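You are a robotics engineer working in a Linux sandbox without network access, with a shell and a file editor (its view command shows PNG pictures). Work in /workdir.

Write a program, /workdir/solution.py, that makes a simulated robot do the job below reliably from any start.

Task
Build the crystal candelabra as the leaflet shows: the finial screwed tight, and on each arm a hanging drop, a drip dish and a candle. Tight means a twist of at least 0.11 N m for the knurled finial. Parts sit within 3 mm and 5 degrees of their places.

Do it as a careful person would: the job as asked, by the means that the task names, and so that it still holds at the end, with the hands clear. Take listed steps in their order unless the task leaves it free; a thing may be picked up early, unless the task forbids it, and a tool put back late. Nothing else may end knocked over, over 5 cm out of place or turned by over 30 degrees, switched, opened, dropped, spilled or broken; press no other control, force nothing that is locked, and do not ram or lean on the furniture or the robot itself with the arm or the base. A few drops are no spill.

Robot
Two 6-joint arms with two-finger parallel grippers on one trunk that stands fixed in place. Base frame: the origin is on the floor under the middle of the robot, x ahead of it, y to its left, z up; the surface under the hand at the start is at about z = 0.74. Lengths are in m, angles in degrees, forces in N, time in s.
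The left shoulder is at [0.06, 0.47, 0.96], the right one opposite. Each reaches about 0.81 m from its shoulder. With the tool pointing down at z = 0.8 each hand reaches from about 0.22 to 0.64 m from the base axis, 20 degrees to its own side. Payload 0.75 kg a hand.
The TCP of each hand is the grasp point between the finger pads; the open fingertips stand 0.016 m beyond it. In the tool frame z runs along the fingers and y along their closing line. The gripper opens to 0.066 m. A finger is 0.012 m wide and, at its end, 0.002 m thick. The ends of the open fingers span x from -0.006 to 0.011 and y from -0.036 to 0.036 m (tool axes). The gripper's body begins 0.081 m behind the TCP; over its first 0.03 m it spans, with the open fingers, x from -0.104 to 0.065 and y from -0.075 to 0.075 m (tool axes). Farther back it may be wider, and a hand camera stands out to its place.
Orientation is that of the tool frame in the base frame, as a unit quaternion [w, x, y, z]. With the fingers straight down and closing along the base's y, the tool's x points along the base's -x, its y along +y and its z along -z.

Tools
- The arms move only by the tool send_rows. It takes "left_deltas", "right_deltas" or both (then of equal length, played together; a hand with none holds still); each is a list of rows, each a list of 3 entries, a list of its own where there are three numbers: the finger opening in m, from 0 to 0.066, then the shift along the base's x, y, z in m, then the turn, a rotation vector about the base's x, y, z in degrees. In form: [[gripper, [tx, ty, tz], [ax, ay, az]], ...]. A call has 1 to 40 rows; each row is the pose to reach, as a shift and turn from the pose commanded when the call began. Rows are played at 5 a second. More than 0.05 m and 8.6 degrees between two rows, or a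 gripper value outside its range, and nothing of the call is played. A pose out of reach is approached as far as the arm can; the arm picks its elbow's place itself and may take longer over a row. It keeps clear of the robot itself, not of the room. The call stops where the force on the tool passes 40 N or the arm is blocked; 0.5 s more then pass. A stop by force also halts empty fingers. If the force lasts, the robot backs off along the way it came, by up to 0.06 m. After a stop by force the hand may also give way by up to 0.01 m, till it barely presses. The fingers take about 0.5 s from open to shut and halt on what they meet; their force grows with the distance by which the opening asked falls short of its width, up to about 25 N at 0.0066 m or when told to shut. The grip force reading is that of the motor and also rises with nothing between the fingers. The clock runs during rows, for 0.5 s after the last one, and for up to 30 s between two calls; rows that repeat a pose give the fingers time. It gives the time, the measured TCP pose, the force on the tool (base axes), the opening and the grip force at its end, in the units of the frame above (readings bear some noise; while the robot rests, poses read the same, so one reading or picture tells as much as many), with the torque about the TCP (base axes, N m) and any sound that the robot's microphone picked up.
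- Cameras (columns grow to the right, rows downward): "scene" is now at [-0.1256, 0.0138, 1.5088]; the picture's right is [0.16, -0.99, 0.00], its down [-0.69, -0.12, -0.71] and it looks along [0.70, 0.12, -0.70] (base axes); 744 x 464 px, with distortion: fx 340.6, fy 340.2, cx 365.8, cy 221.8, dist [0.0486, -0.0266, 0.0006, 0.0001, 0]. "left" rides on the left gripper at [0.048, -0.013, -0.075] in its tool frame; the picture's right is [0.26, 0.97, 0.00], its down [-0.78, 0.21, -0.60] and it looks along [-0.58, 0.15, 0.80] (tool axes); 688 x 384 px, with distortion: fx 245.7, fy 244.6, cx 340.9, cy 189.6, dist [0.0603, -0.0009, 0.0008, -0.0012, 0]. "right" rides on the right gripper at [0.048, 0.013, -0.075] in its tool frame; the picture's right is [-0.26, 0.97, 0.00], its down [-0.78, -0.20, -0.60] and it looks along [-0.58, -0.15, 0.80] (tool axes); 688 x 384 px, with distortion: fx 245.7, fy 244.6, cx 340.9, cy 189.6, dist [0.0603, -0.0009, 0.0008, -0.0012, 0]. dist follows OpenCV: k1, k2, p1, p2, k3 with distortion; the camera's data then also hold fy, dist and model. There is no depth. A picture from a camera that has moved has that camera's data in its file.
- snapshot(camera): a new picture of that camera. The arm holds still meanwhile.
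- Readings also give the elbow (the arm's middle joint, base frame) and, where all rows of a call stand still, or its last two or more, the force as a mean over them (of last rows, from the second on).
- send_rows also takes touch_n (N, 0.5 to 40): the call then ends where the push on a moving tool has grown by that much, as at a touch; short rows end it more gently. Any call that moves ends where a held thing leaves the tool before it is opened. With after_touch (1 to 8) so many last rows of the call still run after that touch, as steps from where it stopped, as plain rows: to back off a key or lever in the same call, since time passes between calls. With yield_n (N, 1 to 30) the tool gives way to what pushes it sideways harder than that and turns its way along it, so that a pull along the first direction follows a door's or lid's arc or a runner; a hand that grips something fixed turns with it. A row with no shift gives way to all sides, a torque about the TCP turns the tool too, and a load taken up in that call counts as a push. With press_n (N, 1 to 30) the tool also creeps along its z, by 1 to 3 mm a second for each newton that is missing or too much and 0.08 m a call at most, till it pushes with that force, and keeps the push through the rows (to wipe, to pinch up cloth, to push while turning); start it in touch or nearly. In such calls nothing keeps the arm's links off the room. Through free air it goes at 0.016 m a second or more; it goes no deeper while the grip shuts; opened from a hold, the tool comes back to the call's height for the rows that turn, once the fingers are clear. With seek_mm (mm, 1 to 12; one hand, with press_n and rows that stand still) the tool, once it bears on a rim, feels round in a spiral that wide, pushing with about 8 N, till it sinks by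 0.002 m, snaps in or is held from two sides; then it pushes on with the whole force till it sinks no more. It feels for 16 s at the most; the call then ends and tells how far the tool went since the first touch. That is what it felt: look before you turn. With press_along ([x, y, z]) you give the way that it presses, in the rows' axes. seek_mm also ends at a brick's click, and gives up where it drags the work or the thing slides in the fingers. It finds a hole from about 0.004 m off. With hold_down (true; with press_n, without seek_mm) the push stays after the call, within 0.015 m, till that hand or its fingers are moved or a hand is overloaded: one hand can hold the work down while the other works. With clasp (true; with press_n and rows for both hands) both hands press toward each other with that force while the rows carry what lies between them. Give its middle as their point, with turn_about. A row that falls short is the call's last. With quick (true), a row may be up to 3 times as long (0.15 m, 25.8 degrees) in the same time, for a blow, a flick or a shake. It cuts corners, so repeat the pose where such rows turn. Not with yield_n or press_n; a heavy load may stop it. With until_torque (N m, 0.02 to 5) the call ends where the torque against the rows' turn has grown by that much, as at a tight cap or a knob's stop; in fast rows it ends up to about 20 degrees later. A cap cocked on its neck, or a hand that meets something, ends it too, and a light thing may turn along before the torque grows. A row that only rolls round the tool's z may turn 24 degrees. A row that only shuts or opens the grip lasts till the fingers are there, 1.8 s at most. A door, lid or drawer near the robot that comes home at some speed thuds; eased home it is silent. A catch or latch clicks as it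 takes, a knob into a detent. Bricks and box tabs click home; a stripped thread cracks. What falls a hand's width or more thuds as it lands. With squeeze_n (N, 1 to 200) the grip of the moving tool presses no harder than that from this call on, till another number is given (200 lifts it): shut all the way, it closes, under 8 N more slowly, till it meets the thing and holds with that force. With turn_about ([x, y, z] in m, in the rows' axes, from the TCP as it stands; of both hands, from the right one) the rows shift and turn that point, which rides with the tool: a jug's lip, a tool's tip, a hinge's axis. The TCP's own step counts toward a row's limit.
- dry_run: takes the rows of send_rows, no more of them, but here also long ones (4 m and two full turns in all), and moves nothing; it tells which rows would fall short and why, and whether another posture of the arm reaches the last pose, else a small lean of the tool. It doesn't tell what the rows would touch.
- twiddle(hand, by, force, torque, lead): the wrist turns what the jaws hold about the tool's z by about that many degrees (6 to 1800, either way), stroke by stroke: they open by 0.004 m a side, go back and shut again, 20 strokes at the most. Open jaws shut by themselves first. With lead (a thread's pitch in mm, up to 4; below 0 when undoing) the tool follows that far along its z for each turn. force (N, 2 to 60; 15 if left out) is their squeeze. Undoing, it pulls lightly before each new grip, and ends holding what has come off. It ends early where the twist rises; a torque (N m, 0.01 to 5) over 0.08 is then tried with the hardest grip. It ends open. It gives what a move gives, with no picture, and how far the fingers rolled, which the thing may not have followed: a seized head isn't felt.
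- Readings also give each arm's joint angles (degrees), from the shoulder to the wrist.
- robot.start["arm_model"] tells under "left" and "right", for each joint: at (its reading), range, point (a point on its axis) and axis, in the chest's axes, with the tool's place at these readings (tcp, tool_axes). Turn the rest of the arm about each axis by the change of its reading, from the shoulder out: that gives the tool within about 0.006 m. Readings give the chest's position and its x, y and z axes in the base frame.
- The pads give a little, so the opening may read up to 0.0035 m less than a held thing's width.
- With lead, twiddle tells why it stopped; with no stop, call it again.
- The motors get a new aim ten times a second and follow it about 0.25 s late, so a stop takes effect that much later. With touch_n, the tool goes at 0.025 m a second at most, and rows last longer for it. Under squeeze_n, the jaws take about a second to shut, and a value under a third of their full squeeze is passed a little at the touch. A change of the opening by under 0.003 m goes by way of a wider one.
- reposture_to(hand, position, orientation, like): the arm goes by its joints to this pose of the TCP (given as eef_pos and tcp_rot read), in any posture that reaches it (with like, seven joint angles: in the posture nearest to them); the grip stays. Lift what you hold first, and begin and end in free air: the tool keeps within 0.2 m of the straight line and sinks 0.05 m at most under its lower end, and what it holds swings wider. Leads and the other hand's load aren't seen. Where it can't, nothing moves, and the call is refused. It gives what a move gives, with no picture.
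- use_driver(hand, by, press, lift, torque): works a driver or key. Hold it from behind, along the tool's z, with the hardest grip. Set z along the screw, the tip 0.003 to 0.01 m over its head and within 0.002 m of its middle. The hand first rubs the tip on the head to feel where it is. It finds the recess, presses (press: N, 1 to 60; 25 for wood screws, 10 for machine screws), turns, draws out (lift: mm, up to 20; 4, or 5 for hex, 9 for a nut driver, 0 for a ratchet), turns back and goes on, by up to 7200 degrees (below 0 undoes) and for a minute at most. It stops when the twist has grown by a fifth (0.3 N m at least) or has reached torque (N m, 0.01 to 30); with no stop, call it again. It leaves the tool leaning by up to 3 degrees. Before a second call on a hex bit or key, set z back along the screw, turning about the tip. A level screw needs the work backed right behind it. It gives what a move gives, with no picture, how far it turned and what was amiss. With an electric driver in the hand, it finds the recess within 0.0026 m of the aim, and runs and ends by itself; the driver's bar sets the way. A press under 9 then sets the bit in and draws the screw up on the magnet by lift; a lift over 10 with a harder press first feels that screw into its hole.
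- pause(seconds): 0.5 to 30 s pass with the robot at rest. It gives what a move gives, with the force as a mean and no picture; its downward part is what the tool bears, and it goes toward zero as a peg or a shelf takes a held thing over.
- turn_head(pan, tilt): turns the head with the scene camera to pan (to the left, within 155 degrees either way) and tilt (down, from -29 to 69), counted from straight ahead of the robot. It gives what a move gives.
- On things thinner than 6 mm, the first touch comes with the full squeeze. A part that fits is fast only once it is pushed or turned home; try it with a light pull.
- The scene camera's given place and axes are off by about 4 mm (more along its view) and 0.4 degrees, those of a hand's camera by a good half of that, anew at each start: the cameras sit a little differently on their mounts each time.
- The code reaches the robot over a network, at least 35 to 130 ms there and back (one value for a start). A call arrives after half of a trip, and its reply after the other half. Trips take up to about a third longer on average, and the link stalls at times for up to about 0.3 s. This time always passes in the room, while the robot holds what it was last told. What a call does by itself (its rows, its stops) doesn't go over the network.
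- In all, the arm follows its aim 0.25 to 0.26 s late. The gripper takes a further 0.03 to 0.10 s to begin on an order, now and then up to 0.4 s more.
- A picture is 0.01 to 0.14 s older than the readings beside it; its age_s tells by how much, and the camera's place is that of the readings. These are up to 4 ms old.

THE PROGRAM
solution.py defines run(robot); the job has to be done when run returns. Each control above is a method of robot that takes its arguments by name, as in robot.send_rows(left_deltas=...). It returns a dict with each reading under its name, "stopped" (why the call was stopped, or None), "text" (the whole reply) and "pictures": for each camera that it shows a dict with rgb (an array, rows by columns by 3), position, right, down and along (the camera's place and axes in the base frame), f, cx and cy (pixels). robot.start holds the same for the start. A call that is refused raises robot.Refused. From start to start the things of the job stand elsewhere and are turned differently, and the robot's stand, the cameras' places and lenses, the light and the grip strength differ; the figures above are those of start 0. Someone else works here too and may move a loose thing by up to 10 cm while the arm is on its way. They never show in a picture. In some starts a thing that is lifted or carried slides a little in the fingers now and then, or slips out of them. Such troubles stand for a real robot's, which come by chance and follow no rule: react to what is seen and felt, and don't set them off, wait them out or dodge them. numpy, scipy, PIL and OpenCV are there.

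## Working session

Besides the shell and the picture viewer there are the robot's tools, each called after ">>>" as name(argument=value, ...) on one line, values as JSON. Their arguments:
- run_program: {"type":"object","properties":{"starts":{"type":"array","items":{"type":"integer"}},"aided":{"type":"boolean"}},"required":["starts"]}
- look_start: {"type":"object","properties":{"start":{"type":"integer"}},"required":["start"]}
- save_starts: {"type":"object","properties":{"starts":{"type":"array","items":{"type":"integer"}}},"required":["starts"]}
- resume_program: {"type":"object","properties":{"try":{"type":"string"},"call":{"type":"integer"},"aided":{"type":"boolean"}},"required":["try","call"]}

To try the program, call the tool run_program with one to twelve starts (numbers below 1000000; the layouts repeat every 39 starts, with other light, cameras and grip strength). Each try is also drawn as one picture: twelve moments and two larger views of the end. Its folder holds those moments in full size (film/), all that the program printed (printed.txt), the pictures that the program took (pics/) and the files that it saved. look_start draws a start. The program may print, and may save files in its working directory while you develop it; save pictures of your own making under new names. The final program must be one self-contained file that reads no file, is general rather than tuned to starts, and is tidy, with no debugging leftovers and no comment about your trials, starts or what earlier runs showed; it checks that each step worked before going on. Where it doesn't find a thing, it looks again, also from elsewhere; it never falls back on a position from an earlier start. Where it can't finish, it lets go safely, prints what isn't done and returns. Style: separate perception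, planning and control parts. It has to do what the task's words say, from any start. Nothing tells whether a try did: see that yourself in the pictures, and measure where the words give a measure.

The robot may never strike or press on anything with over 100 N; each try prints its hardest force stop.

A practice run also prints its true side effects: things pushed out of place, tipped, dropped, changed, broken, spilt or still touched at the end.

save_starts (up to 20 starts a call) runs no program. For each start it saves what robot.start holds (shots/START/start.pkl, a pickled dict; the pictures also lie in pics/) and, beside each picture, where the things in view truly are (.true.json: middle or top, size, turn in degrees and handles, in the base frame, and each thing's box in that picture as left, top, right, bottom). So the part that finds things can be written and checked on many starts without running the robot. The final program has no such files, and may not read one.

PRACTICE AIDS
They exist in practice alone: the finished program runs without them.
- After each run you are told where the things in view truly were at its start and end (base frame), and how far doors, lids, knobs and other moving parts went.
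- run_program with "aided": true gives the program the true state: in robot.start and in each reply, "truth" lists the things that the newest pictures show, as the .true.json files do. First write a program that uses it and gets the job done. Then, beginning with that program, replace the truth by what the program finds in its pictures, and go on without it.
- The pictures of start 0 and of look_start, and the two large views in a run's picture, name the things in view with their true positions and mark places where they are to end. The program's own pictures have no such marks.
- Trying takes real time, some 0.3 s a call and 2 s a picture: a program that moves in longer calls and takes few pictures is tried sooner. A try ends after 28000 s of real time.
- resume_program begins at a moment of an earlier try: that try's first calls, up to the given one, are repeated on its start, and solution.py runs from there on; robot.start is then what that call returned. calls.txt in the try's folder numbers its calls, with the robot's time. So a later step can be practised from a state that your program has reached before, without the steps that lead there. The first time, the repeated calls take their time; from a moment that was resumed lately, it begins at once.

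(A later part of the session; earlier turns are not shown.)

```bash
cd /workdir && cat src/30_pictures.py
```

```text
# ======================================================================================================================
# Perception: pictures and model edges
# ======================================================================================================================

CELL, PLAN_CORNER, PLAN_SHAPE = 0.003, np.array([0.12, -0.75]), (240, 540)  # the floor plan covers the arms' reach


def ramp(values, low, high):
    return np.clip((values - low) / (high - low), 0, 1).astype(np.float32)


def sample(image, places):
    places = np.asarray(places, np.float32)
    return cv2.remap(image, places[..., 0], places[..., 1], cv2.INTER_LINEAR, borderMode=cv2.BORDER_REPLICATE)


def given_frame(data):
    """The camera frame that comes with a picture."""
    u, _, v = np.linalg.svd(np.array([data["right"], data["down"], data["along"]], float).T)
    return pose(data["position"], u @ v)


class Picture:
    """An undistorted picture, its colour cues, and how the arms stood when it was taken."""

    def __init__(self, camera, data, postures):
        self.camera, self.postures = camera, postures
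        self.focal, self.centre = np.array([data["f"], data["fy"]]), np.array([data["cx"], data["cy"]])
        self.size = np.array(data["rgb"].shape[1::-1])
        matrix = np.array([[data["f"], 0, data["cx"]], [0, data["fy"], data["cy"]], [0, 0, 1]])
        source = cv2.initUndistortRectifyMap(matrix, np.array(data["dist"], float), None, matrix,
                                             tuple(self.size.tolist()), cv2.CV_32FC2)[0]
        self.rgb = cv2.remap(np.ascontiguousarray(data["rgb"]), source, None, cv2.INTER_CUBIC,
                             borderMode=cv2.BORDER_REPLICATE)
        self.valid = ((source > 3) & (source < self.size - 4)).all(-1)
        self.lab = cv2.cvtColor(self.rgb.astype(np.float32) / 255, cv2.COLOR_RGB2Lab) * np.float32([0.6, 1, 1])
        self.cues = self.colour_cues()
        self.slopes = {}

    def colour_cues(self):
        """For some materials, how much each pixel looks like it, from 0 to 1."""
        smooth = cv2.GaussianBlur(self.rgb.astype(np.float32), (0, 0), 0.6)
        red, green, blue = np.moveaxis(np.log(smooth + 6), -1, 0)
        yellow = 2 * green - red - blue
        plain = self.valid & (np.abs(yellow - 0.07) < 0.12) & (smooth[..., 0] > 110) & (smooth[..., 0] < 250)
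        yellow -= np.median(yellow[plain]) if plain.mean() > 0.02 else 0.07
        lit, clipped = ramp(smooth.max(-1), 45, 75), ramp(smooth[..., 0], 246, 254)
        return {BRASS: np.maximum(ramp(yellow - 0.07 * clipped, 0.07, 0.2) * lit, 0.4 * ramp(smooth[..., 1], 240, 252)),
                PINK: ramp(-yellow, 0.1, 0.25) * lit,
                SHADE: ramp(-smooth.max(-1), -130, -70)}

    @cached_property
    def warmth(self):
        """The log of red over blue: high on wood, low on wax and below zero on the boards."""
        smooth = cv2.GaussianBlur(self.rgb.astype(np.float32), (0, 0), 1.0)
        return np.log((smooth[..., 0] + 20) / (smooth[..., 2] + 20))

    def likely(self, material):
        """A cue to search by; wax is told from the wood around it."""
        if material != CREAM:
            return self.cues[material]
        wood = np.percentile(self.warmth[self.valid & (self.lab[..., 0] > 30)], 70)
        return ramp(wood - self.warmth, 0.06, 0.14) * ramp(self.warmth, -0.05, 0.03) * ramp(self.lab[..., 0], 30, 38)

    def project(self, points):
        return points[..., :2] / np.maximum(points[..., 2:], 1e-3) * self.focal + self.centre

    def shows(self, pixels):
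        inside = ((pixels > 0) & (pixels < self.size - 1)).all(-1)
        column, row = np.moveaxis(np.where(inside[..., None], pixels + 0.5, 0).astype(int), -1, 0)
        return inside & self.valid[row, column]

    def slope_map(self, material):
        """Per pixel: the direction of any edge as a double angle, and the slope of the material's cue."""
        if material not in self.slopes:
            slope = lambda image, *way: cv2.Sobel(cv2.GaussianBlur(image, (0, 0), 1.0), -1, *way) / 8
            if material is None:
                gx, gy = slope(self.lab, 1, 0), slope(self.lab, 0, 1)
                xx, xy, yy = (gx * gx).sum(-1), (gx * gy).sum(-1), (gy * gy).sum(-1)
                layers = np.dstack([xx - yy, 2 * xy]) / (xx + yy + 2)[..., None]
            else:
                layers = 5 * np.dstack([slope(self.cues[material], 1, 0), slope(self.cues[material], 0, 1)])
            self.slopes[material] = cv2.GaussianBlur(layers * self.valid[..., None], (0, 0), 1.3)
        return self.slopes[material]


@dataclass
class Outline:
    """Points on the edges that a model shows to a camera."""
    points: np.ndarray  # in the model's frame
    pixels: np.ndarray
    normals: np.ndarray  # in the picture, pointing away from the nearer face
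    rim: np.ndarray  # true on the silhouette, false on creases
    material: np.ndarray

    def __len__(self):
        return len(self.points)

    def __getitem__(self, which):
        return Outline(*(values[which] for values in vars(self).values()))


class View:
    """A picture with its camera's frame and the things that stand in the way in it."""

    def __init__(self, picture, frame, solids=(), balls=np.zeros((0, 4))):
        self.picture, self.frame, self.to_camera = picture, frame, inverse(frame)
        self.screens = {key: self.facets(mesh, place) for key, mesh, place in solids if self.may_show(mesh, place)}
        self.balls = np.c_[apply(self.to_camera, balls[:, :3]), balls[:, 3]]

    def pixels(self, points):
        return self.picture.project(apply(self.to_camera, points))

    def on_level(self, pixels, height):
        """Where the rays through pixels meet a level plane."""
        rays = np.insert((pixels - self.picture.centre) / self.picture.focal, 2, 1, axis=-1) @ self.frame[:3, :3].T
        return self.frame[:3, 3] + rays * (height - self.frame[2, 3]) / np.minimum(rays[..., 2:], -1e-3)

    def from_above(self, image, height):
        """An image of this view, laid onto the cells of the floor plan at a height."""
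        plane = self.to_camera[:3] @ np.c_[[CELL, 0, 0, 0], [0, CELL, 0, 0], [*PLAN_CORNER, height, 1]]
        matrix = (np.r_[np.c_[np.diag(self.picture.focal), self.picture.centre], [Z]] @ plane)[:, [1, 0, 2]]
        return cv2.warpPerspective(image, matrix, PLAN_SHAPE[::-1], flags=cv2.WARP_INVERSE_MAP | cv2.INTER_LINEAR)

    def may_show(self, mesh, place):
        middle = apply(self.to_camera @ place, mesh.middle)
        spread = (self.picture.size / 2 + 10) / self.picture.focal
        return bool((np.abs(middle[:2]) - spread * middle[2] < mesh.radius * np.hypot(1, spread)).all())

    def facets(self, mesh, place):
        """The triangles that face the camera, as rows of (column, row, depth), and their materials."""
        local = self.to_camera @ place
        facing = mesh.normals @ inverse(local)[:3, 3] > mesh.offsets
        vertices = apply(local, mesh.vertices)
        facing &= (vertices[mesh.faces, 2] > 0.004).all(1)
        return np.c_[self.picture.project(vertices), vertices[:, 2]][mesh.faces[facing]], mesh.material[facing]

    def hidden(self, pixels, depths, own, key):
        """Which points lie behind the model's own triangles, other things or the robot."""
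        facets = np.concatenate([own] + [screen[0] for other, screen in self.screens.items() if other is not key])
        low, high = facets[..., :2].min(1), facets[..., :2].max(1)
        near = (high > pixels.min(0)).all(1) & (low < pixels.max(0)).all(1) & (facets[..., 2].min(1) < depths.max())
        facets, low, high = facets[near], low[near], high[near]
        column, row = pixels.T[..., None]
        i, j = np.nonzero((column > low[:, 0]) & (column < high[:, 0]) & (row > low[:, 1]) & (row < high[:, 1]))
        spokes = facets[j, :, :2] - pixels[i, None]
        shares = spokes[:, [1, 2, 0], 0] * spokes[:, [2, 0, 1], 1] - spokes[:, [1, 2, 0], 1] * spokes[:, [2, 0, 1], 0]
        shares /= shares.sum(1, keepdims=True) + 1e-12
        covered = np.zeros(len(pixels), bool)
        covered[i[(shares > 0).all(1) & ((shares / facets[j, :, 2]).sum(1) > 1 / (depths[i] - 0.0008))]] = True
        rays = unit(np.insert((pixels - self.picture.centre) / self.picture.focal, 2, 1, axis=1))
        along = rays @ self.balls[:, :3].T
        aside = (self.balls[:, :3] ** 2).sum(1) - along ** 2
        return covered | ((aside < self.balls[:, 3] ** 2) & (along > 0) & (along < (depths / rays[:, 2])[:, None])).any(1)

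    def outline(self, mesh, place, key=None, most=260):
        """Evenly spaced points on the model's visible edges."""
        local = self.to_camera @ place
        facing = mesh.normals @ inverse(local)[:3, 3] > mesh.offsets
        first, second = facing[mesh.beside].T
        vertices = apply(local, mesh.vertices)
        edges = np.flatnonzero(((first != second) | (first & mesh.sharp)) & (vertices[mesh.edges, 2] > 0.03).any(1))
        ends = vertices[mesh.edges[edges]]
        behind = np.maximum(0.03 - ends[..., 2:], 0) / np.maximum(np.abs(ends[:, ::-1, 2:] - ends[..., 2:]), 1e-9)
        ends = ends + behind * (ends[:, ::-1] - ends)
        runs = np.diff(self.picture.project(ends), axis=1)[:, 0]
        marks = np.r_[0, np.cumsum(np.linalg.norm(runs, axis=1))]
        at = np.arange(1, marks[-1], np.clip(marks[-1] / most, 2, 8))
        k = np.searchsorted(marks, at) - 1
        share = (at - marks[k]) / (marks[k + 1] - marks[k])
        weights = np.c_[1 - share, share] / ends[k, :, 2]
        points = (ends[k] * weights[..., None]).sum(1) / weights.sum(1, keepdims=True)
        pixels, normals = self.picture.project(points), unit(runs[k])[:, ::-1] * [1, -1]
        faces = np.where(first[edges], *mesh.beside[edges].T)[k]
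        inward = self.picture.project(0.98 * points + 0.02 * vertices[mesh.faces[faces]].mean(1)) - pixels
        normals *= np.where((inward * normals).sum(1) > 0, -1, 1)[:, None]
        line = Outline(apply(inverse(local), points), pixels, normals, (first != second)[edges][k], mesh.material[faces])
        shown = self.picture.shows(pixels)
        line, depths = line[shown], points[shown, 2]
        if not len(line):
            return line
        beside = line.pixels + 0.3 * line.normals * line.rim[:, None]
        return line[~self.hidden(beside, depths, self.facets(mesh, place)[0], key)]

    def flow(self, points, pivot):
        """How the pixels of points move with a small shift and a small turn about the pivot: (n, 2, 6)."""
        seen = apply(self.to_camera, points)
        rows = self.frame[:3, :2].T - (seen[:, :2] / seen[:, 2:])[..., None] * self.frame[:3, 2]
        rows = rows * (self.picture.focal / seen[:, 2:])[..., None]
        return np.concatenate([rows, np.cross((points - pivot)[:, None], rows)], axis=-1)

    def edges_near(self, line, reach):
        """For each outline point: how far along its normal the likeliest edge lies, and how clear that edge is."""
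        steps = np.arange(-reach - 2, reach + 2.01, 0.5)
        places = line.pixels[:, None] + line.normals[:, None] * steps[:, None]
        sideways = 1.2 * line.normals[:, None, ::-1] * [1, -1]
        colours = sum(sample(self.picture.lab, places + k * sideways) for k in (-1, 0, 1)) / 3
        contrast = np.linalg.norm(colours[:, 6:-2] - colours[:, 2:-6], axis=-1)
        merit = np.minimum(contrast, 16) / 16
        for material in set(line.material) & set(self.picture.cues):
            mine = line.material == material
            cue = sample(self.picture.cues[material], places[mine])
            inner, outer = np.maximum(cue[:, :-8], cue[:, 2:-6]), cue[:, 8:]
            merit[mine] *= 0.3 + 0.7 * inner + np.maximum(inner - outer, 0) * line.rim[mine, None]
        steps = steps[4:-4]
        merit[:, 1:-1] *= (contrast[:, 1:-1] >= contrast[:, 2:]) & (contrast[:, 1:-1] > contrast[:, :-2])
        k = 1 + (merit * np.exp(-(steps / reach) ** 2))[:, 1:-1].argmax(1)
        rows = np.arange(len(line))
        before, peak, after = (contrast[rows, k + d] for d in (-1, 0, 1))
        offsets = steps[k] + np.clip(0.25 * (before - after) / np.minimum(before - 2 * peak + after, -1e-6), -0.5, 0.5)
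        return offsets, ramp(peak, 2, 8) * ramp(merit[rows, k], 0.05, 0.45) * np.where(line.material == GLASS, 0.3, 1)

    def likeness(self, line, pixels):
        """How well the outline matches the picture when its points lie at other pixels; one value for each set."""
        nx, ny = line.normals.T
        score = np.einsum("kni,ni->k", sample(self.picture.slope_map(None), pixels), np.c_[nx * nx - ny * ny, 2 * nx * ny])
        for material in set(line.material[line.rim]) & set(self.picture.cues):
            mine = line.rim & (line.material == material)
            score -= np.einsum("kni,ni->k", sample(self.picture.slope_map(material), pixels[:, mine]), line.normals[mine])
        return score


def best_sample(score, mean, root, rounds=6, count=500):
    """Cross-entropy search for the best vector near mean; root scales unit noise, and far-off vectors cost a little."""
    random = np.random.default_rng(0)
    centre, spread = np.zeros(root.shape[1]), np.eye(root.shape[1]) * 1.3
    for _ in range(rounds):
        noise = centre + random.normal(size=(count, len(centre))) @ spread.T
        best = noise[np.argsort(0.004 * (noise ** 2).sum(1) - score(mean + noise @ root.T))[:count // 20]]
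        centre, spread = best[:count // 60].mean(0), np.linalg.cholesky(0.8 * np.cov(best.T) + 0.12 * spread @ spread.T)
    return mean + root @ centre


@dataclass
class Fit:
    frame: np.ndarray
    step: np.ndarray  # the shift of the model's middle, and the turn about it, from the first guess
    information: np.ndarray
    pull: np.ndarray  # the information vector that belongs to it
    surprise: float  # the step's squared size in units of the spread
    points: int  # visible outline points
    support: float  # their share that lies on an edge in the picture
    colour: float  # their share that has the right colour on its inner side


def fit_model(kind, guess, spread, views, key=None):
    """Moves a model from the guess, within the spread (a 6 x 6 covariance), onto the edges in the views."""
    mesh, middle = kind.mesh, apply(guess, kind.mesh.middle)
    moved = lambda step: shifted(turned_about(guess, rotation(step[3:]), middle), step[:3])
    lines = [(view, view.outline(mesh, guess, key)) for view in views if view.may_show(mesh, guess)]
    lines = [(view, line) for view, line in lines if len(line) >= 8]
    if not lines:
        return None
    flows = [view.flow(apply(guess, line.points), middle) for view, line in lines]
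    doubt = max(np.sqrt(np.einsum("nai,ij,naj->n", flow, spread, flow).mean()) for flow in flows)
    step, prior = np.zeros(6), np.linalg.inv(spread)
    if doubt > 3:
        def score(steps):
            return sum(view.likeness(line, line.pixels + (steps @ flow.reshape(-1, 6).T).reshape(len(steps), -1, 2))
                       for (view, line), flow in zip(lines, flows)) / sum(len(line) for _, line in lines)
        step = best_sample(score, step, np.linalg.cholesky(spread))
    for turn, reach in enumerate((6, 4, 3, 2.5, 2, 2) if doubt > 1.5 else (3.5, 2.5, 2)):
        frame = moved(step)
        if turn in (0, 2) and doubt > 1.5:
            lines = [(view, view.outline(mesh, frame, key)) for view, _ in lines]
            lines = [(view, line) for view, line in lines if len(line)]
        information, slope, hits, colours = np.zeros((6, 6)), np.zeros(6), [], []
        for view, line in lines:
            points = apply(frame, line.points)
            line.pixels = view.pixels(points)
            offsets, clear = view.edges_near(line, reach)
            rows = np.einsum("na,nai->ni", line.normals, view.flow(points, middle + step[:3]))
            weights = clear / (1 + (offsets / (0.45 * reach)) ** 2) ** 2 * min(1.0, 150 / len(line))
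            information += rows.T @ (rows * weights[:, None])
            slope += rows.T @ (weights * offsets)
            hits.append(((np.abs(offsets) < 1.2) & (clear > 0.25))[line.material != GLASS])
            for material in set(line.material) & {BRASS, PINK}:
                inner = (line.pixels - 1.5 * line.normals)[None, line.material == material]
                colours.append(sample(view.picture.cues[material], inner)[0] > 0.3)
        if kind.round:
            spinless = np.eye(6) - np.outer(*[np.r_[0, 0, 0, frame[:3, 2]]] * 2)
            information, slope = spinless @ information @ spinless, spinless @ slope
        pull = slope + information @ step
        step = np.linalg.solve(information + prior, pull)
    hits = np.concatenate(hits or [[]])
    if len(hits) < 8:
        return None
    return Fit(moved(step), step, information, pull, step @ prior @ step, len(hits), hits.mean(),
               np.concatenate(colours).mean() if colours else 1.0)
```

```bash
cd /workdir && cat src/32_world.py src/40_finding.py
```

```text
# ======================================================================================================================
# Perception: one estimate of the arms' errors, the cameras' mounts and the places of all things
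# ======================================================================================================================


def spread_of(shift, turn):
    """A 6 x 6 covariance from standard deviations in mm and degrees, each one value or three."""
    return np.diag(np.r_[np.broadcast_to(shift, 3) * MM, np.radians(np.broadcast_to(turn, 3))] ** 2)


def turned_spread(spread, turn):
    both = np.kron(np.eye(2), turn)
    return both @ spread @ both.T


def lever(offset):
    """Carries a small shift and turn to a point at that offset."""
    return np.block([[np.eye(3), -skew(offset)], [np.zeros((3, 3)), np.eye(3)]])


@dataclass(eq=False)
class Body:
    """A thing or a camera, placed on its parent: another body, a limb, or the room if None."""
    kind: Kind
    local: np.ndarray
    parent: object = None
    slots: slice = None
    misses: int = 0  # pictures in a row that should have shown it there and did not

    @property
    def frame(self):
        return self.local if self.parent is None else self.parent.frame @ self.local

    @property
    def middle(self):
        return apply(self.frame, self.kind.mesh.middle)

    @property
    def root(self):
        return self.parent.root if isinstance(self.parent, Body) else self.parent or self

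    def correct(self, error):
        self.local = nudged(self.local, error)

    def motion(self, point, size):
        """How the estimate's errors shift and turn this body, taken at a point: a 6 x size matrix."""
        rows = np.zeros((6, size)) if self.parent is None else self.parent.motion(point, size)
        axes = np.eye(3) if self.parent is None else self.parent.frame[:3, :3]
        rows[:, self.slots] = lever(point - self.frame[:3, 3]) @ np.kron(np.eye(2), axes)
        return rows


class Limb:
    """An arm as it truly stands: its readings, the joints' zero errors, its base's shift and a little play."""
    PLAY = spread_of(0.5, 0.15)
    SPREAD = block_diag(np.diag(np.radians([1.0, 0.4, 0.5, 3.2, 1.8, 1.5]) ** 2), 0.005 ** 2 * np.eye(3), PLAY)

    def __init__(self, side, joints, opening):
        self.side, self.joints, self.opening = side, joints, opening
        self.zeros, self.base, self.play, self.slots = np.zeros(6), np.zeros(3), np.zeros(6), None

    @property
    def frame(self):
        return nudged(self.linkage(self.joints)[0], self.play)

    def linkage(self, joints):
        tools, elbows = linkage(self.side, joints + self.zeros)
        return shifted(tools, self.base), elbows + self.base

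    def joints_for(self, tools):
        """The readings at which the tool is truly at these frames, and their room to the limits."""
        joints = joints_for(self.side, pose(tools[..., :3, 3] - self.base - self.play[:3],
                                            rotation(-self.play[3:]) @ tools[..., :3, :3]))[0]
        return joints - self.zeros, np.minimum(joint_room(joints - self.zeros), joints[..., 2] - STRETCHED)

    def spheres(self, joints, opening):
        """The centres and radii of spheres over gripper and forearm, for an array of postures."""
        tools, elbows = self.linkage(joints)
        hand = hand_spheres(opening)
        centres = apply(tools, hand[:, :3])
        forearm = centres[..., -1:, :] + (elbows[..., None, :] - centres[..., -1:, :]) * np.linspace(0.13, 1, 7)[:, None]
        return np.concatenate([centres, forearm], axis=-2), np.r_[hand[:, 3], [0.04] * 7]

    def correct(self, error):
        self.zeros, self.base, self.play = self.zeros + np.degrees(error[:6]), self.base + error[6:9], self.play + error[9:]

    def motion(self, point, size):
        tools = self.linkage(self.joints + np.r_[np.zeros((1, 6)), 0.01 * np.eye(6)])[0]
        by_joint = np.array([difference(tool, tools[0]) for tool in tools[1:]]).T / np.radians(0.01)
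        rows = np.zeros((6, size))
        rows[:, self.slots] = lever(point - tools[0, :3, 3]) @ np.c_[by_joint, np.eye(6)[:, :3], np.eye(6)]
        return rows


def finger_mesh(opening, margin=0.0):
    """Both fingers in the tool frame; with a margin, also their knuckles."""
    def section(z):
        x0, x1, y0, y1 = np.array(finger_section(z * MM)) / MM + np.array([-1, 1, -0.4, 1]) * margin
        return [(x1, y1, z), (x0, y0 + 0.45 * (y1 - y0), z), (x0, y0, z), (x1, y0, z)]
    pieces = [skin([section(-55), section(14.2 + margin), np.mean(section(14.2 + margin), axis=0) + np.zeros((4, 3))], SHADE)]
    if margin:
        pieces.append(box((-20, 26), (4, 35), (-70, -35), SHADE))
    pieces = [(vertices + [0, opening / MM / 2, 0], faces, material) for vertices, faces, material in pieces]
    return Mesh(*pieces, *[(vertices * [1, -1, 1], faces[:, ::-1], material) for vertices, faces, material in pieces])


class World:
    """A Kalman filter over limbs, cameras and things, fed with model fits in pictures."""

    def __init__(self, postures):
        self.covariance = np.zeros((0, 0))
        self.nodes, self.bodies, self.cameras = [], [], {}
        self.limbs = {side: self.enrol(Limb(side, *postures[side]), Limb.SPREAD) for side in SIDES}

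    def enrol(self, node, spread):
        node.slots = slice(len(self.covariance), len(self.covariance) + len(spread))
        self.covariance = block_diag(self.covariance, spread)
        self.nodes.append(node)
        return node

    def mount_camera(self, name, local):
        spread = spread_of(4.5, 0.45) if name == "scene" else spread_of(2.0, 0.25)
        self.cameras[name] = self.enrol(Body(None, local, self.limbs.get(name)), spread)

    def add(self, kind, frame, spread):
        self.bodies.append(self.enrol(Body(kind, frame), spread))
        return self.bodies[-1]

    def remove(self, body):
        for child in [other for other in self.bodies if other.parent is body]:
            self.attach(child, None)
        self.bodies.remove(body)

    def all(self, *kinds):
        return [body for body in self.bodies if body.kind in kinds]

    def missing(self, kind):
        return kind.count - len(self.all(kind))

    def crowded(self, kind, frame):
        """Whether a part at this frame would be inside another part or the table."""
        points = apply(frame, kind.core)
        return points[:, 2].min() < TABLE - 0.005 or any(
            (body.kind.distance(apply(inverse(body.frame), points)) < 0.002).mean() > 0.15 for body in self.all(STAND, *PARTS))

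    def near_the_work(self, points):
        corners = np.concatenate([apply(body.frame, body.kind.mesh.vertices) for body in self.all(STAND, ARM_BOARD, CANDLE_BOARD)])
        return ((points > corners.min(0) - 0.24) & (points < corners.max(0) + 0.24)).all(-1)

    def relative_motion(self, node, reference, point):
        size = len(self.covariance)
        return node.motion(point, size) - (0 if reference is None else reference.motion(point, size))

    def doubt(self, body, reference, point):
        """The standard deviation of a point of the body, as seen from the reference, along its worst direction."""
        rows = self.relative_motion(body, reference, point)[:3]
        return np.sqrt(np.linalg.eigvalsh(rows @ self.covariance @ rows.T)[-1])

    def fuse(self, rows, information, pull, floor):
        shared = self.covariance @ rows.T
        gain = shared @ np.linalg.inv(np.eye(len(rows)) + information @ (rows @ shared + floor))
        error = gain @ pull
        self.covariance -= gain @ information @ shared.T
        self.covariance = (self.covariance + self.covariance.T) / 2
        for node in self.nodes:
            node.correct(error[node.slots])

    def loosen(self, body, spread, pivot=None):
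        """The body may have moved on its parent by that much, in the room's axes and about the pivot."""
        axes = np.eye(3) if body.parent is None else body.parent.frame[:3, :3]
        carry = lever(body.frame[:3, 3] - (body.middle if pivot is None else pivot))
        self.covariance[body.slots, body.slots] += turned_spread(carry @ spread @ carry.T, axes.T)

    def pin(self, body, reference, frame, spread):
        """Takes it as known that the body is at this frame, within a spread in the frame's axes, on the reference."""
        if body.kind.round:
            frame = pose(frame[:3, 3], aligning(body.frame[:3, 2], frame[:3, 2]) @ body.frame[:3, :3])
        information = np.linalg.inv(turned_spread(spread, frame[:3, :3]))
        rows = self.relative_motion(body, reference, body.frame[:3, 3])
        self.fuse(rows, information, information @ difference(frame, body.frame), 0)

    def attach(self, body, parent):
        """From now on the body moves with this parent."""
        frame, base = body.frame, np.eye(4) if parent is None else parent.frame
        change = np.eye(len(self.covariance))
        change[body.slots] = np.kron(np.eye(2), base[:3, :3].T) @ self.relative_motion(body, parent, frame[:3, 3])
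        self.covariance = change @ self.covariance @ change.T
        body.parent, body.local = parent, inverse(base) @ frame

    def set_postures(self, postures):
        """New readings; what was known of an arm's play fades with the way that it has gone."""
        for side, (joints, opening) in postures.items():
            limb = self.limbs[side]
            kept = np.exp(-np.abs(joints - limb.joints).max() / 30)
            play = slice(limb.slots.stop - 6, limb.slots.stop)
            self.covariance[play] *= kept
            self.covariance[:, play] *= kept
            self.covariance[play, play] += (1 - kept ** 2) * Limb.PLAY
            limb.joints, limb.opening, limb.play = joints, opening, kept * limb.play

    def postures(self):
        return {side: (limb.joints, limb.opening) for side, limb in self.limbs.items()}

    def view(self, picture):
        """The picture with the camera and the things where they are now believed to have been."""
        camera = self.cameras[picture.camera]
        solids, balls, frame = [(body, body.kind.mesh, body.frame) for body in self.bodies], [], camera.local
        for side, (joints, opening) in picture.postures.items():
            limb = self.limbs[side]
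            tool = limb.frame if np.array_equal(joints, limb.joints) else limb.linkage(joints)[0]
            if camera.parent is limb:
                frame = tool @ camera.local
                solids.append((limb, finger_mesh(opening, 1.2), tool))
            else:
                balls.append(np.c_[limb.spheres(joints, opening)])
        return View(picture, frame, solids, np.concatenate(balls))

    def measure(self, view, body):
        """Fits a body in a view and, if the fit is sound, learns from it. Returns the fit and whether it was."""
        camera = self.cameras[view.picture.camera]
        view.frame, view.to_camera = camera.frame, inverse(camera.frame)
        sight = body.middle - view.frame[:3, 3]
        floor = turned_spread(spread_of(length(sight) * np.array([0.8, 0.8, 2.5]), 0.012 / body.kind.mesh.radius),
                              aligning(Z, sight))
        rows = self.relative_motion(body, camera, body.middle)
        fit = fit_model(body.kind, body.frame, rows @ self.covariance @ rows.T + 4 * floor, [view], body)
        sound = fit is not None and fit.support > 0.45 and fit.colour > 0.55 and fit.surprise < 30
        if sound:
            self.fuse(rows, fit.information, fit.pull, floor + np.diag((0.03 * fit.step) ** 2))
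            view.screens[body] = view.facets(body.kind.mesh, body.frame)
        return fit, sound

    def observe(self, picture, last=()):
        """Learns from a fresh picture: from the stand first, then from the other things, nearest first."""
        view, seen = self.view(picture), {}
        away = lambda body: length(body.middle - view.frame[:3, 3]) - body.kind.mesh.radius
        for body in sorted(self.bodies, key=lambda body: (body in last, body.kind is not STAND, away(body))):
            if body in view.screens and (picture.camera == "scene" or away(body) < 0.35):
                fit, sound = self.measure(view, body)
                if sound:
                    body.misses, seen[body] = 0, fit
                elif fit is not None and fit.points > 25:
                    body.misses += 1
        return seen

    def observe_fingers(self, picture):
        """The fingers' outline tells where the camera sits on its hand."""
        camera = self.cameras[picture.camera]
        fingers = Kind("fingers", finger_mesh(camera.parent.opening), round=False)
        knuckles = [(None, Mesh(box((-20, 26), (-80, 80), (-70, -33), SHADE)), camera.parent.frame)]
        rows = self.relative_motion(camera.parent, camera, apply(camera.parent.frame, fingers.mesh.middle))
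        floor = spread_of(0.4, 0.2)
        fit = fit_model(fingers, camera.parent.frame, rows @ self.covariance @ rows.T + floor,
                        [View(picture, camera.frame, knuckles)], fingers)
        if fit is not None and fit.support > 0.35:
            self.fuse(rows, fit.information, fit.pull, floor)
        return fit


# ======================================================================================================================
# Perception: finding things
# ======================================================================================================================

LAYERS = TABLE + CELL * np.arange(0.5, 42)


def find_boards(view):
    """The two blue boards, as (kind, frame); the one with more blocks in the right places is the candle board."""
    warmth = view.picture.warmth
    blue = ramp(np.percentile(warmth, 1) - warmth, -0.2, -0.1)
    plan = view.from_above(blue, BOARD_TOP) > 0.5
    count, labels, stats, _ = cv2.connectedComponentsWithStats(ndimage.binary_opening(plan, iterations=2).astype(np.uint8))
    frames = []
    for label in 1 + np.argsort(-stats[1:, cv2.CC_STAT_AREA])[:2]:
        corners = cv2.boxPoints(cv2.minAreaRect(np.argwhere(labels == label).astype(np.float32))) * CELL + PLAN_CORNER
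        short, long = sorted([corners[1] - corners[0], corners[2] - corners[1]], key=length)
        if abs(length(short) - 0.24) < 0.05 and abs(length(long) - 0.32) < 0.06:
            frames.append(pose((*corners.mean(0), TABLE), about(Z, wrapped(heading(long), 180) - 90)))
    if len(frames) < 2:
        return []
    blocks = np.array([holder[:3, 3] + 0.015 * Z for kind in (DROP, CANDLE) for holder in HOLDERS[kind]])
    frames.sort(key=lambda frame: sample(blue, view.pixels(apply(frame, blocks))[None]).mean())
    return list(zip((CANDLE_BOARD, ARM_BOARD), frames))


def find_stand(view):
    """The place on the table where the stand's outline matches best."""
    steps = np.array(list(itertools.product(*[np.arange(-0.05, 0.05, 0.004)] * 2, [0])))
    options = []
    for x, y in itertools.product(np.arange(0.3, 0.71, 0.1), np.arange(-0.4, 0.51, 0.1)):
        line = view.outline(STAND.mesh, pose((x, y, TABLE)))
        if len(line) > 30:
            places = steps + (x, y, TABLE)
            scores = view.likeness(line, view.pixels(places[:, None] + line.points)) / len(line)
            options.append((scores.max(), places[scores.argmax()]))
    return pose(max(options, key=lambda option: option[0])[1])


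def socket_turn(views, stand):
    """By how much the stand must be turned for its sockets to lie on the dark spots of the hub, and how dark they are."""
    turns = np.arange(-60, 60, 2.0)
    spots = np.concatenate([apply(socket, np.outer([-0.003, 0, 0.003], X)) for socket in SOCKETS])
    points = apply(stand.frame @ pose(turn=turns_about(2, turns)), spots)
    darkness = np.zeros(len(turns))
    for view in views:
        pixels = view.pixels(points)
        depths = apply(view.to_camera, points)[..., 2]
        seen = view.picture.shows(pixels) & ~view.hidden(pixels.reshape(-1, 2), depths.ravel(), np.zeros((0, 3, 3)),
                                                         stand).reshape(depths.shape)
        if seen.mean() > 0.5:
            light = sample(view.picture.lab[..., 0], pixels)
            darkness += (seen * (1 - light / np.median(light[seen]))).mean(1)
    return turns[darkness.argmax()], darkness.max()


class Search:
    """Finds loose parts: colours in several pictures vote for cells over the table, and edges decide on the poses."""

    def __init__(self, world, pictures):
        self.world, self.views = world, [world.view(picture) for picture in pictures]
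        self.free = [view.picture.valid.astype(np.uint8) for view in self.views]
        for view, free in zip(self.views, self.free):
            pixels = np.moveaxis(np.indices(free.shape)[::-1], 0, -1)
            free[(pixels - view.picture.centre) / view.picture.focal @ view.frame[2, :2] > -view.frame[2, 2]] = 0
            for screen in view.screens.values():
                self.explain(free, *screen)
            for ball in view.balls[view.balls[:, 2] > 0.02]:
                cv2.circle(free, view.picture.project(ball[:3]).astype(int).tolist(),
                           int(view.picture.focal[0] * ball[3] / ball[2]), 0, -1)

    @staticmethod
    def explain(free, facets, materials):
        """Takes the pixels of a known thing out of the vote; parts may lie on the boards."""
        for corners in np.rint(np.clip(facets[materials != BLUE, :, :2], -3e4, 3e4)).astype(np.int32):
            cv2.fillConvexPoly(free, corners, 0)

    def floor(self, points):
        """The height of table or board under each point."""
        on_board = [(np.abs(apply(inverse(board.frame), points)[..., :2]) < (0.12, 0.16)).all(-1)
                    for board in self.world.all(ARM_BOARD, CANDLE_BOARD)]
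        return np.where(np.any(on_board, axis=0), BOARD_TOP, TABLE)

    def votes(self, material):
        """For each cell, from -1 to 1, how well the pictures agree that it holds an unknown thing of this material."""
        total = np.zeros((len(LAYERS),) + PLAN_SHAPE + (2,), np.float32)
        for view, free in zip(self.views, self.free):
            cue = view.picture.likely(material)
            image = np.dstack([2 * cue - 1, np.ones_like(cue)]) * cv2.erode(free, np.ones((3, 3), np.uint8))[..., None]
            for layer, height in zip(total, LAYERS):
                layer += view.from_above(image, height)
        return total[..., 0] / (total[..., 1] + 1.2)

    def spots(self, votes, most=8):
        """The middles of the densest clusters of votes."""
        cells = np.pad(np.maximum(votes - 0.15, 0), [(0, -size % 3) for size in votes.shape])
        density = ndimage.gaussian_filter(cells.reshape(-1, 3, cells.shape[1] // 3, 3, cells.shape[2] // 3, 3).mean((1, 3, 5)), 0.7)
        peaks = np.argwhere((density == ndimage.maximum_filter(density, 3)) & (density > 0.012))
        peaks = peaks[np.argsort(-density[tuple(peaks.T)])]
        places = np.roll(3 * peaks + 1, -1, axis=1) * CELL + (*PLAN_CORNER, LAYERS[0])
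        return places[self.world.near_the_work(places)][:most]

    def proposals(self, kind):
        """Poses that put the part's body into the votes, the best first."""
        votes = self.votes(kind.material)
        spots, core, random = self.spots(votes), kind.core, np.random.default_rng(0)
        if not len(spots):
            return []

        def score(frames):
            points = apply(frames, core)
            cells = np.rint((points - (*PLAN_CORNER, LAYERS[0])) / CELL).astype(int)
            cells = np.clip(np.roll(cells, 1, axis=-1), 0, np.array(votes.shape) - 1)
            return np.where(points[..., 2] < TABLE - 0.002, -1, votes[tuple(np.moveaxis(cells, -1, 0))]).mean(-1)

        def rested(frames):
            """Round parts come to lie on what is under them."""
            points = apply(frames, kind.shell)
            return shifted(frames, np.multiply.outer((self.floor(points) - points[..., 2]).max(-1), Z)) if kind.round else frames

        turns = kind.resting_turns
        thickest = core[(np.linalg.norm(core - core[:, None], axis=-1) < 0.016).sum(1).argmax()]
        frames = rested(pose(spots[:, None] - turns @ thickest, turns).reshape(-1, 4, 4))
        frames = distinct(kind, frames[np.argsort(-score(frames))[:400]], 0.012, 40)
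        for size in np.geomspace(1, 0.2, 10):
            steps = random.normal(size=(len(frames), 30, 6)) * size * np.r_[[0.005] * 3, kind.wobble]
            steps[:, 0] = 0
            spins = Rotation.from_rotvec(steps[..., 3:].reshape(-1, 3)).as_matrix().reshape(len(frames), -1, 3, 3)
            turns = spins @ frames[:, None, :3, :3]
            middles = apply(frames, kind.mesh.middle[None])
            trials = rested(pose(middles + steps[..., :3] - turns @ kind.mesh.middle, turns))
            frames = trials[np.arange(len(frames)), score(trials).argmax(1)]
        scores = score(frames)
        order = np.argsort(-scores)
        return list(distinct(kind, frames[order[scores[order] > -0.15]], 0.012, 10))

    def verdict(self, kind, guess, spread):
        """The fit from this guess in the nearest views, and its merit from 0 to 1."""
        middle = apply(guess, kind.mesh.middle)
        views = [view for view in self.views if view.picture.shows(view.pixels(middle))]
        fit = fit_model(kind, guess, spread, sorted(views, key=lambda view: length(view.frame[:3, 3] - middle))[:5])
        if fit is None:
            return 0, None
        points = apply(fit.frame, kind.shell)
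        afloat = ramp(abs((points[:, 2] - self.floor(points)).min()), 0.003, 0.008)
        return fit.support * fit.colour * fit.points / (fit.points + 5) * (1 - 0.15 * afloat), fit

    def accept(self, kind, fit):
        body = self.world.add(kind, fit.frame, spread_of(0.01, 0.01))
        self.world.loosen(body, spread_of(2.5, 0.06 / kind.mesh.radius) + 4 * np.linalg.inv(
            fit.information + np.linalg.inv(spread_of(5, 5))))
        for view, free in zip(self.views, self.free):
            if view.may_show(kind.mesh, fit.frame):
                view.screens[body] = view.facets(kind.mesh, fit.frame)
                self.explain(free, *view.screens[body])

    def in_holders(self, kind):
        for board in self.world.all(ARM_BOARD if kind is ARM else CANDLE_BOARD):
            for holder in HOLDERS[kind]:
                merit, fit = self.verdict(kind, board.frame @ holder, spread_of([2, 2, 1], 2))
                if merit > 0.4 and self.world.missing(kind) and not self.world.crowded(kind, fit.frame):
                    self.accept(kind, fit)

    def anywhere(self, kind, enough):
        """Takes the fits that explain the most edges first, and tries again with what is left."""
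        wanted = None
        while 0 < self.world.missing(kind) != wanted:
            wanted = self.world.missing(kind)
            verdicts = [self.verdict(kind, guess, spread_of(2.5, 0.15 / kind.mesh.radius)) for guess in self.proposals(kind)]
            for _, fit in sorted([((merit - 0.4) * fit.points ** 0.5, fit) for merit, fit in verdicts if merit > enough],
                                 key=lambda verdict: -verdict[0]):
                if self.world.missing(kind) and not self.world.crowded(kind, fit.frame):
                    self.accept(kind, fit)

    def run(self, enough=0.55):
        for kind in HOLDERS:
            if self.world.missing(kind):
                self.in_holders(kind)
        for kind in (ARM, COLUMN, DISH, FINIAL, DROP, CANDLE):
            self.anywhere(kind, enough)


def distinct(kind, frames, apart, most):
    """The frames, without those that put the part much where an earlier one does."""
    marks = apply(frames, kind.mesh.middle + kind.mesh.radius * (np.array([Z, -Z]) if kind.round else np.r_[np.eye(3), [-X]]))
    chosen, free = [], np.ones(len(frames), bool)
    while free.any() and len(chosen) < most:
        chosen.append(free.argmax())
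        free &= np.linalg.norm(marks - marks[chosen[-1]], axis=-1).max(1) > apart
    return frames[chosen]
```

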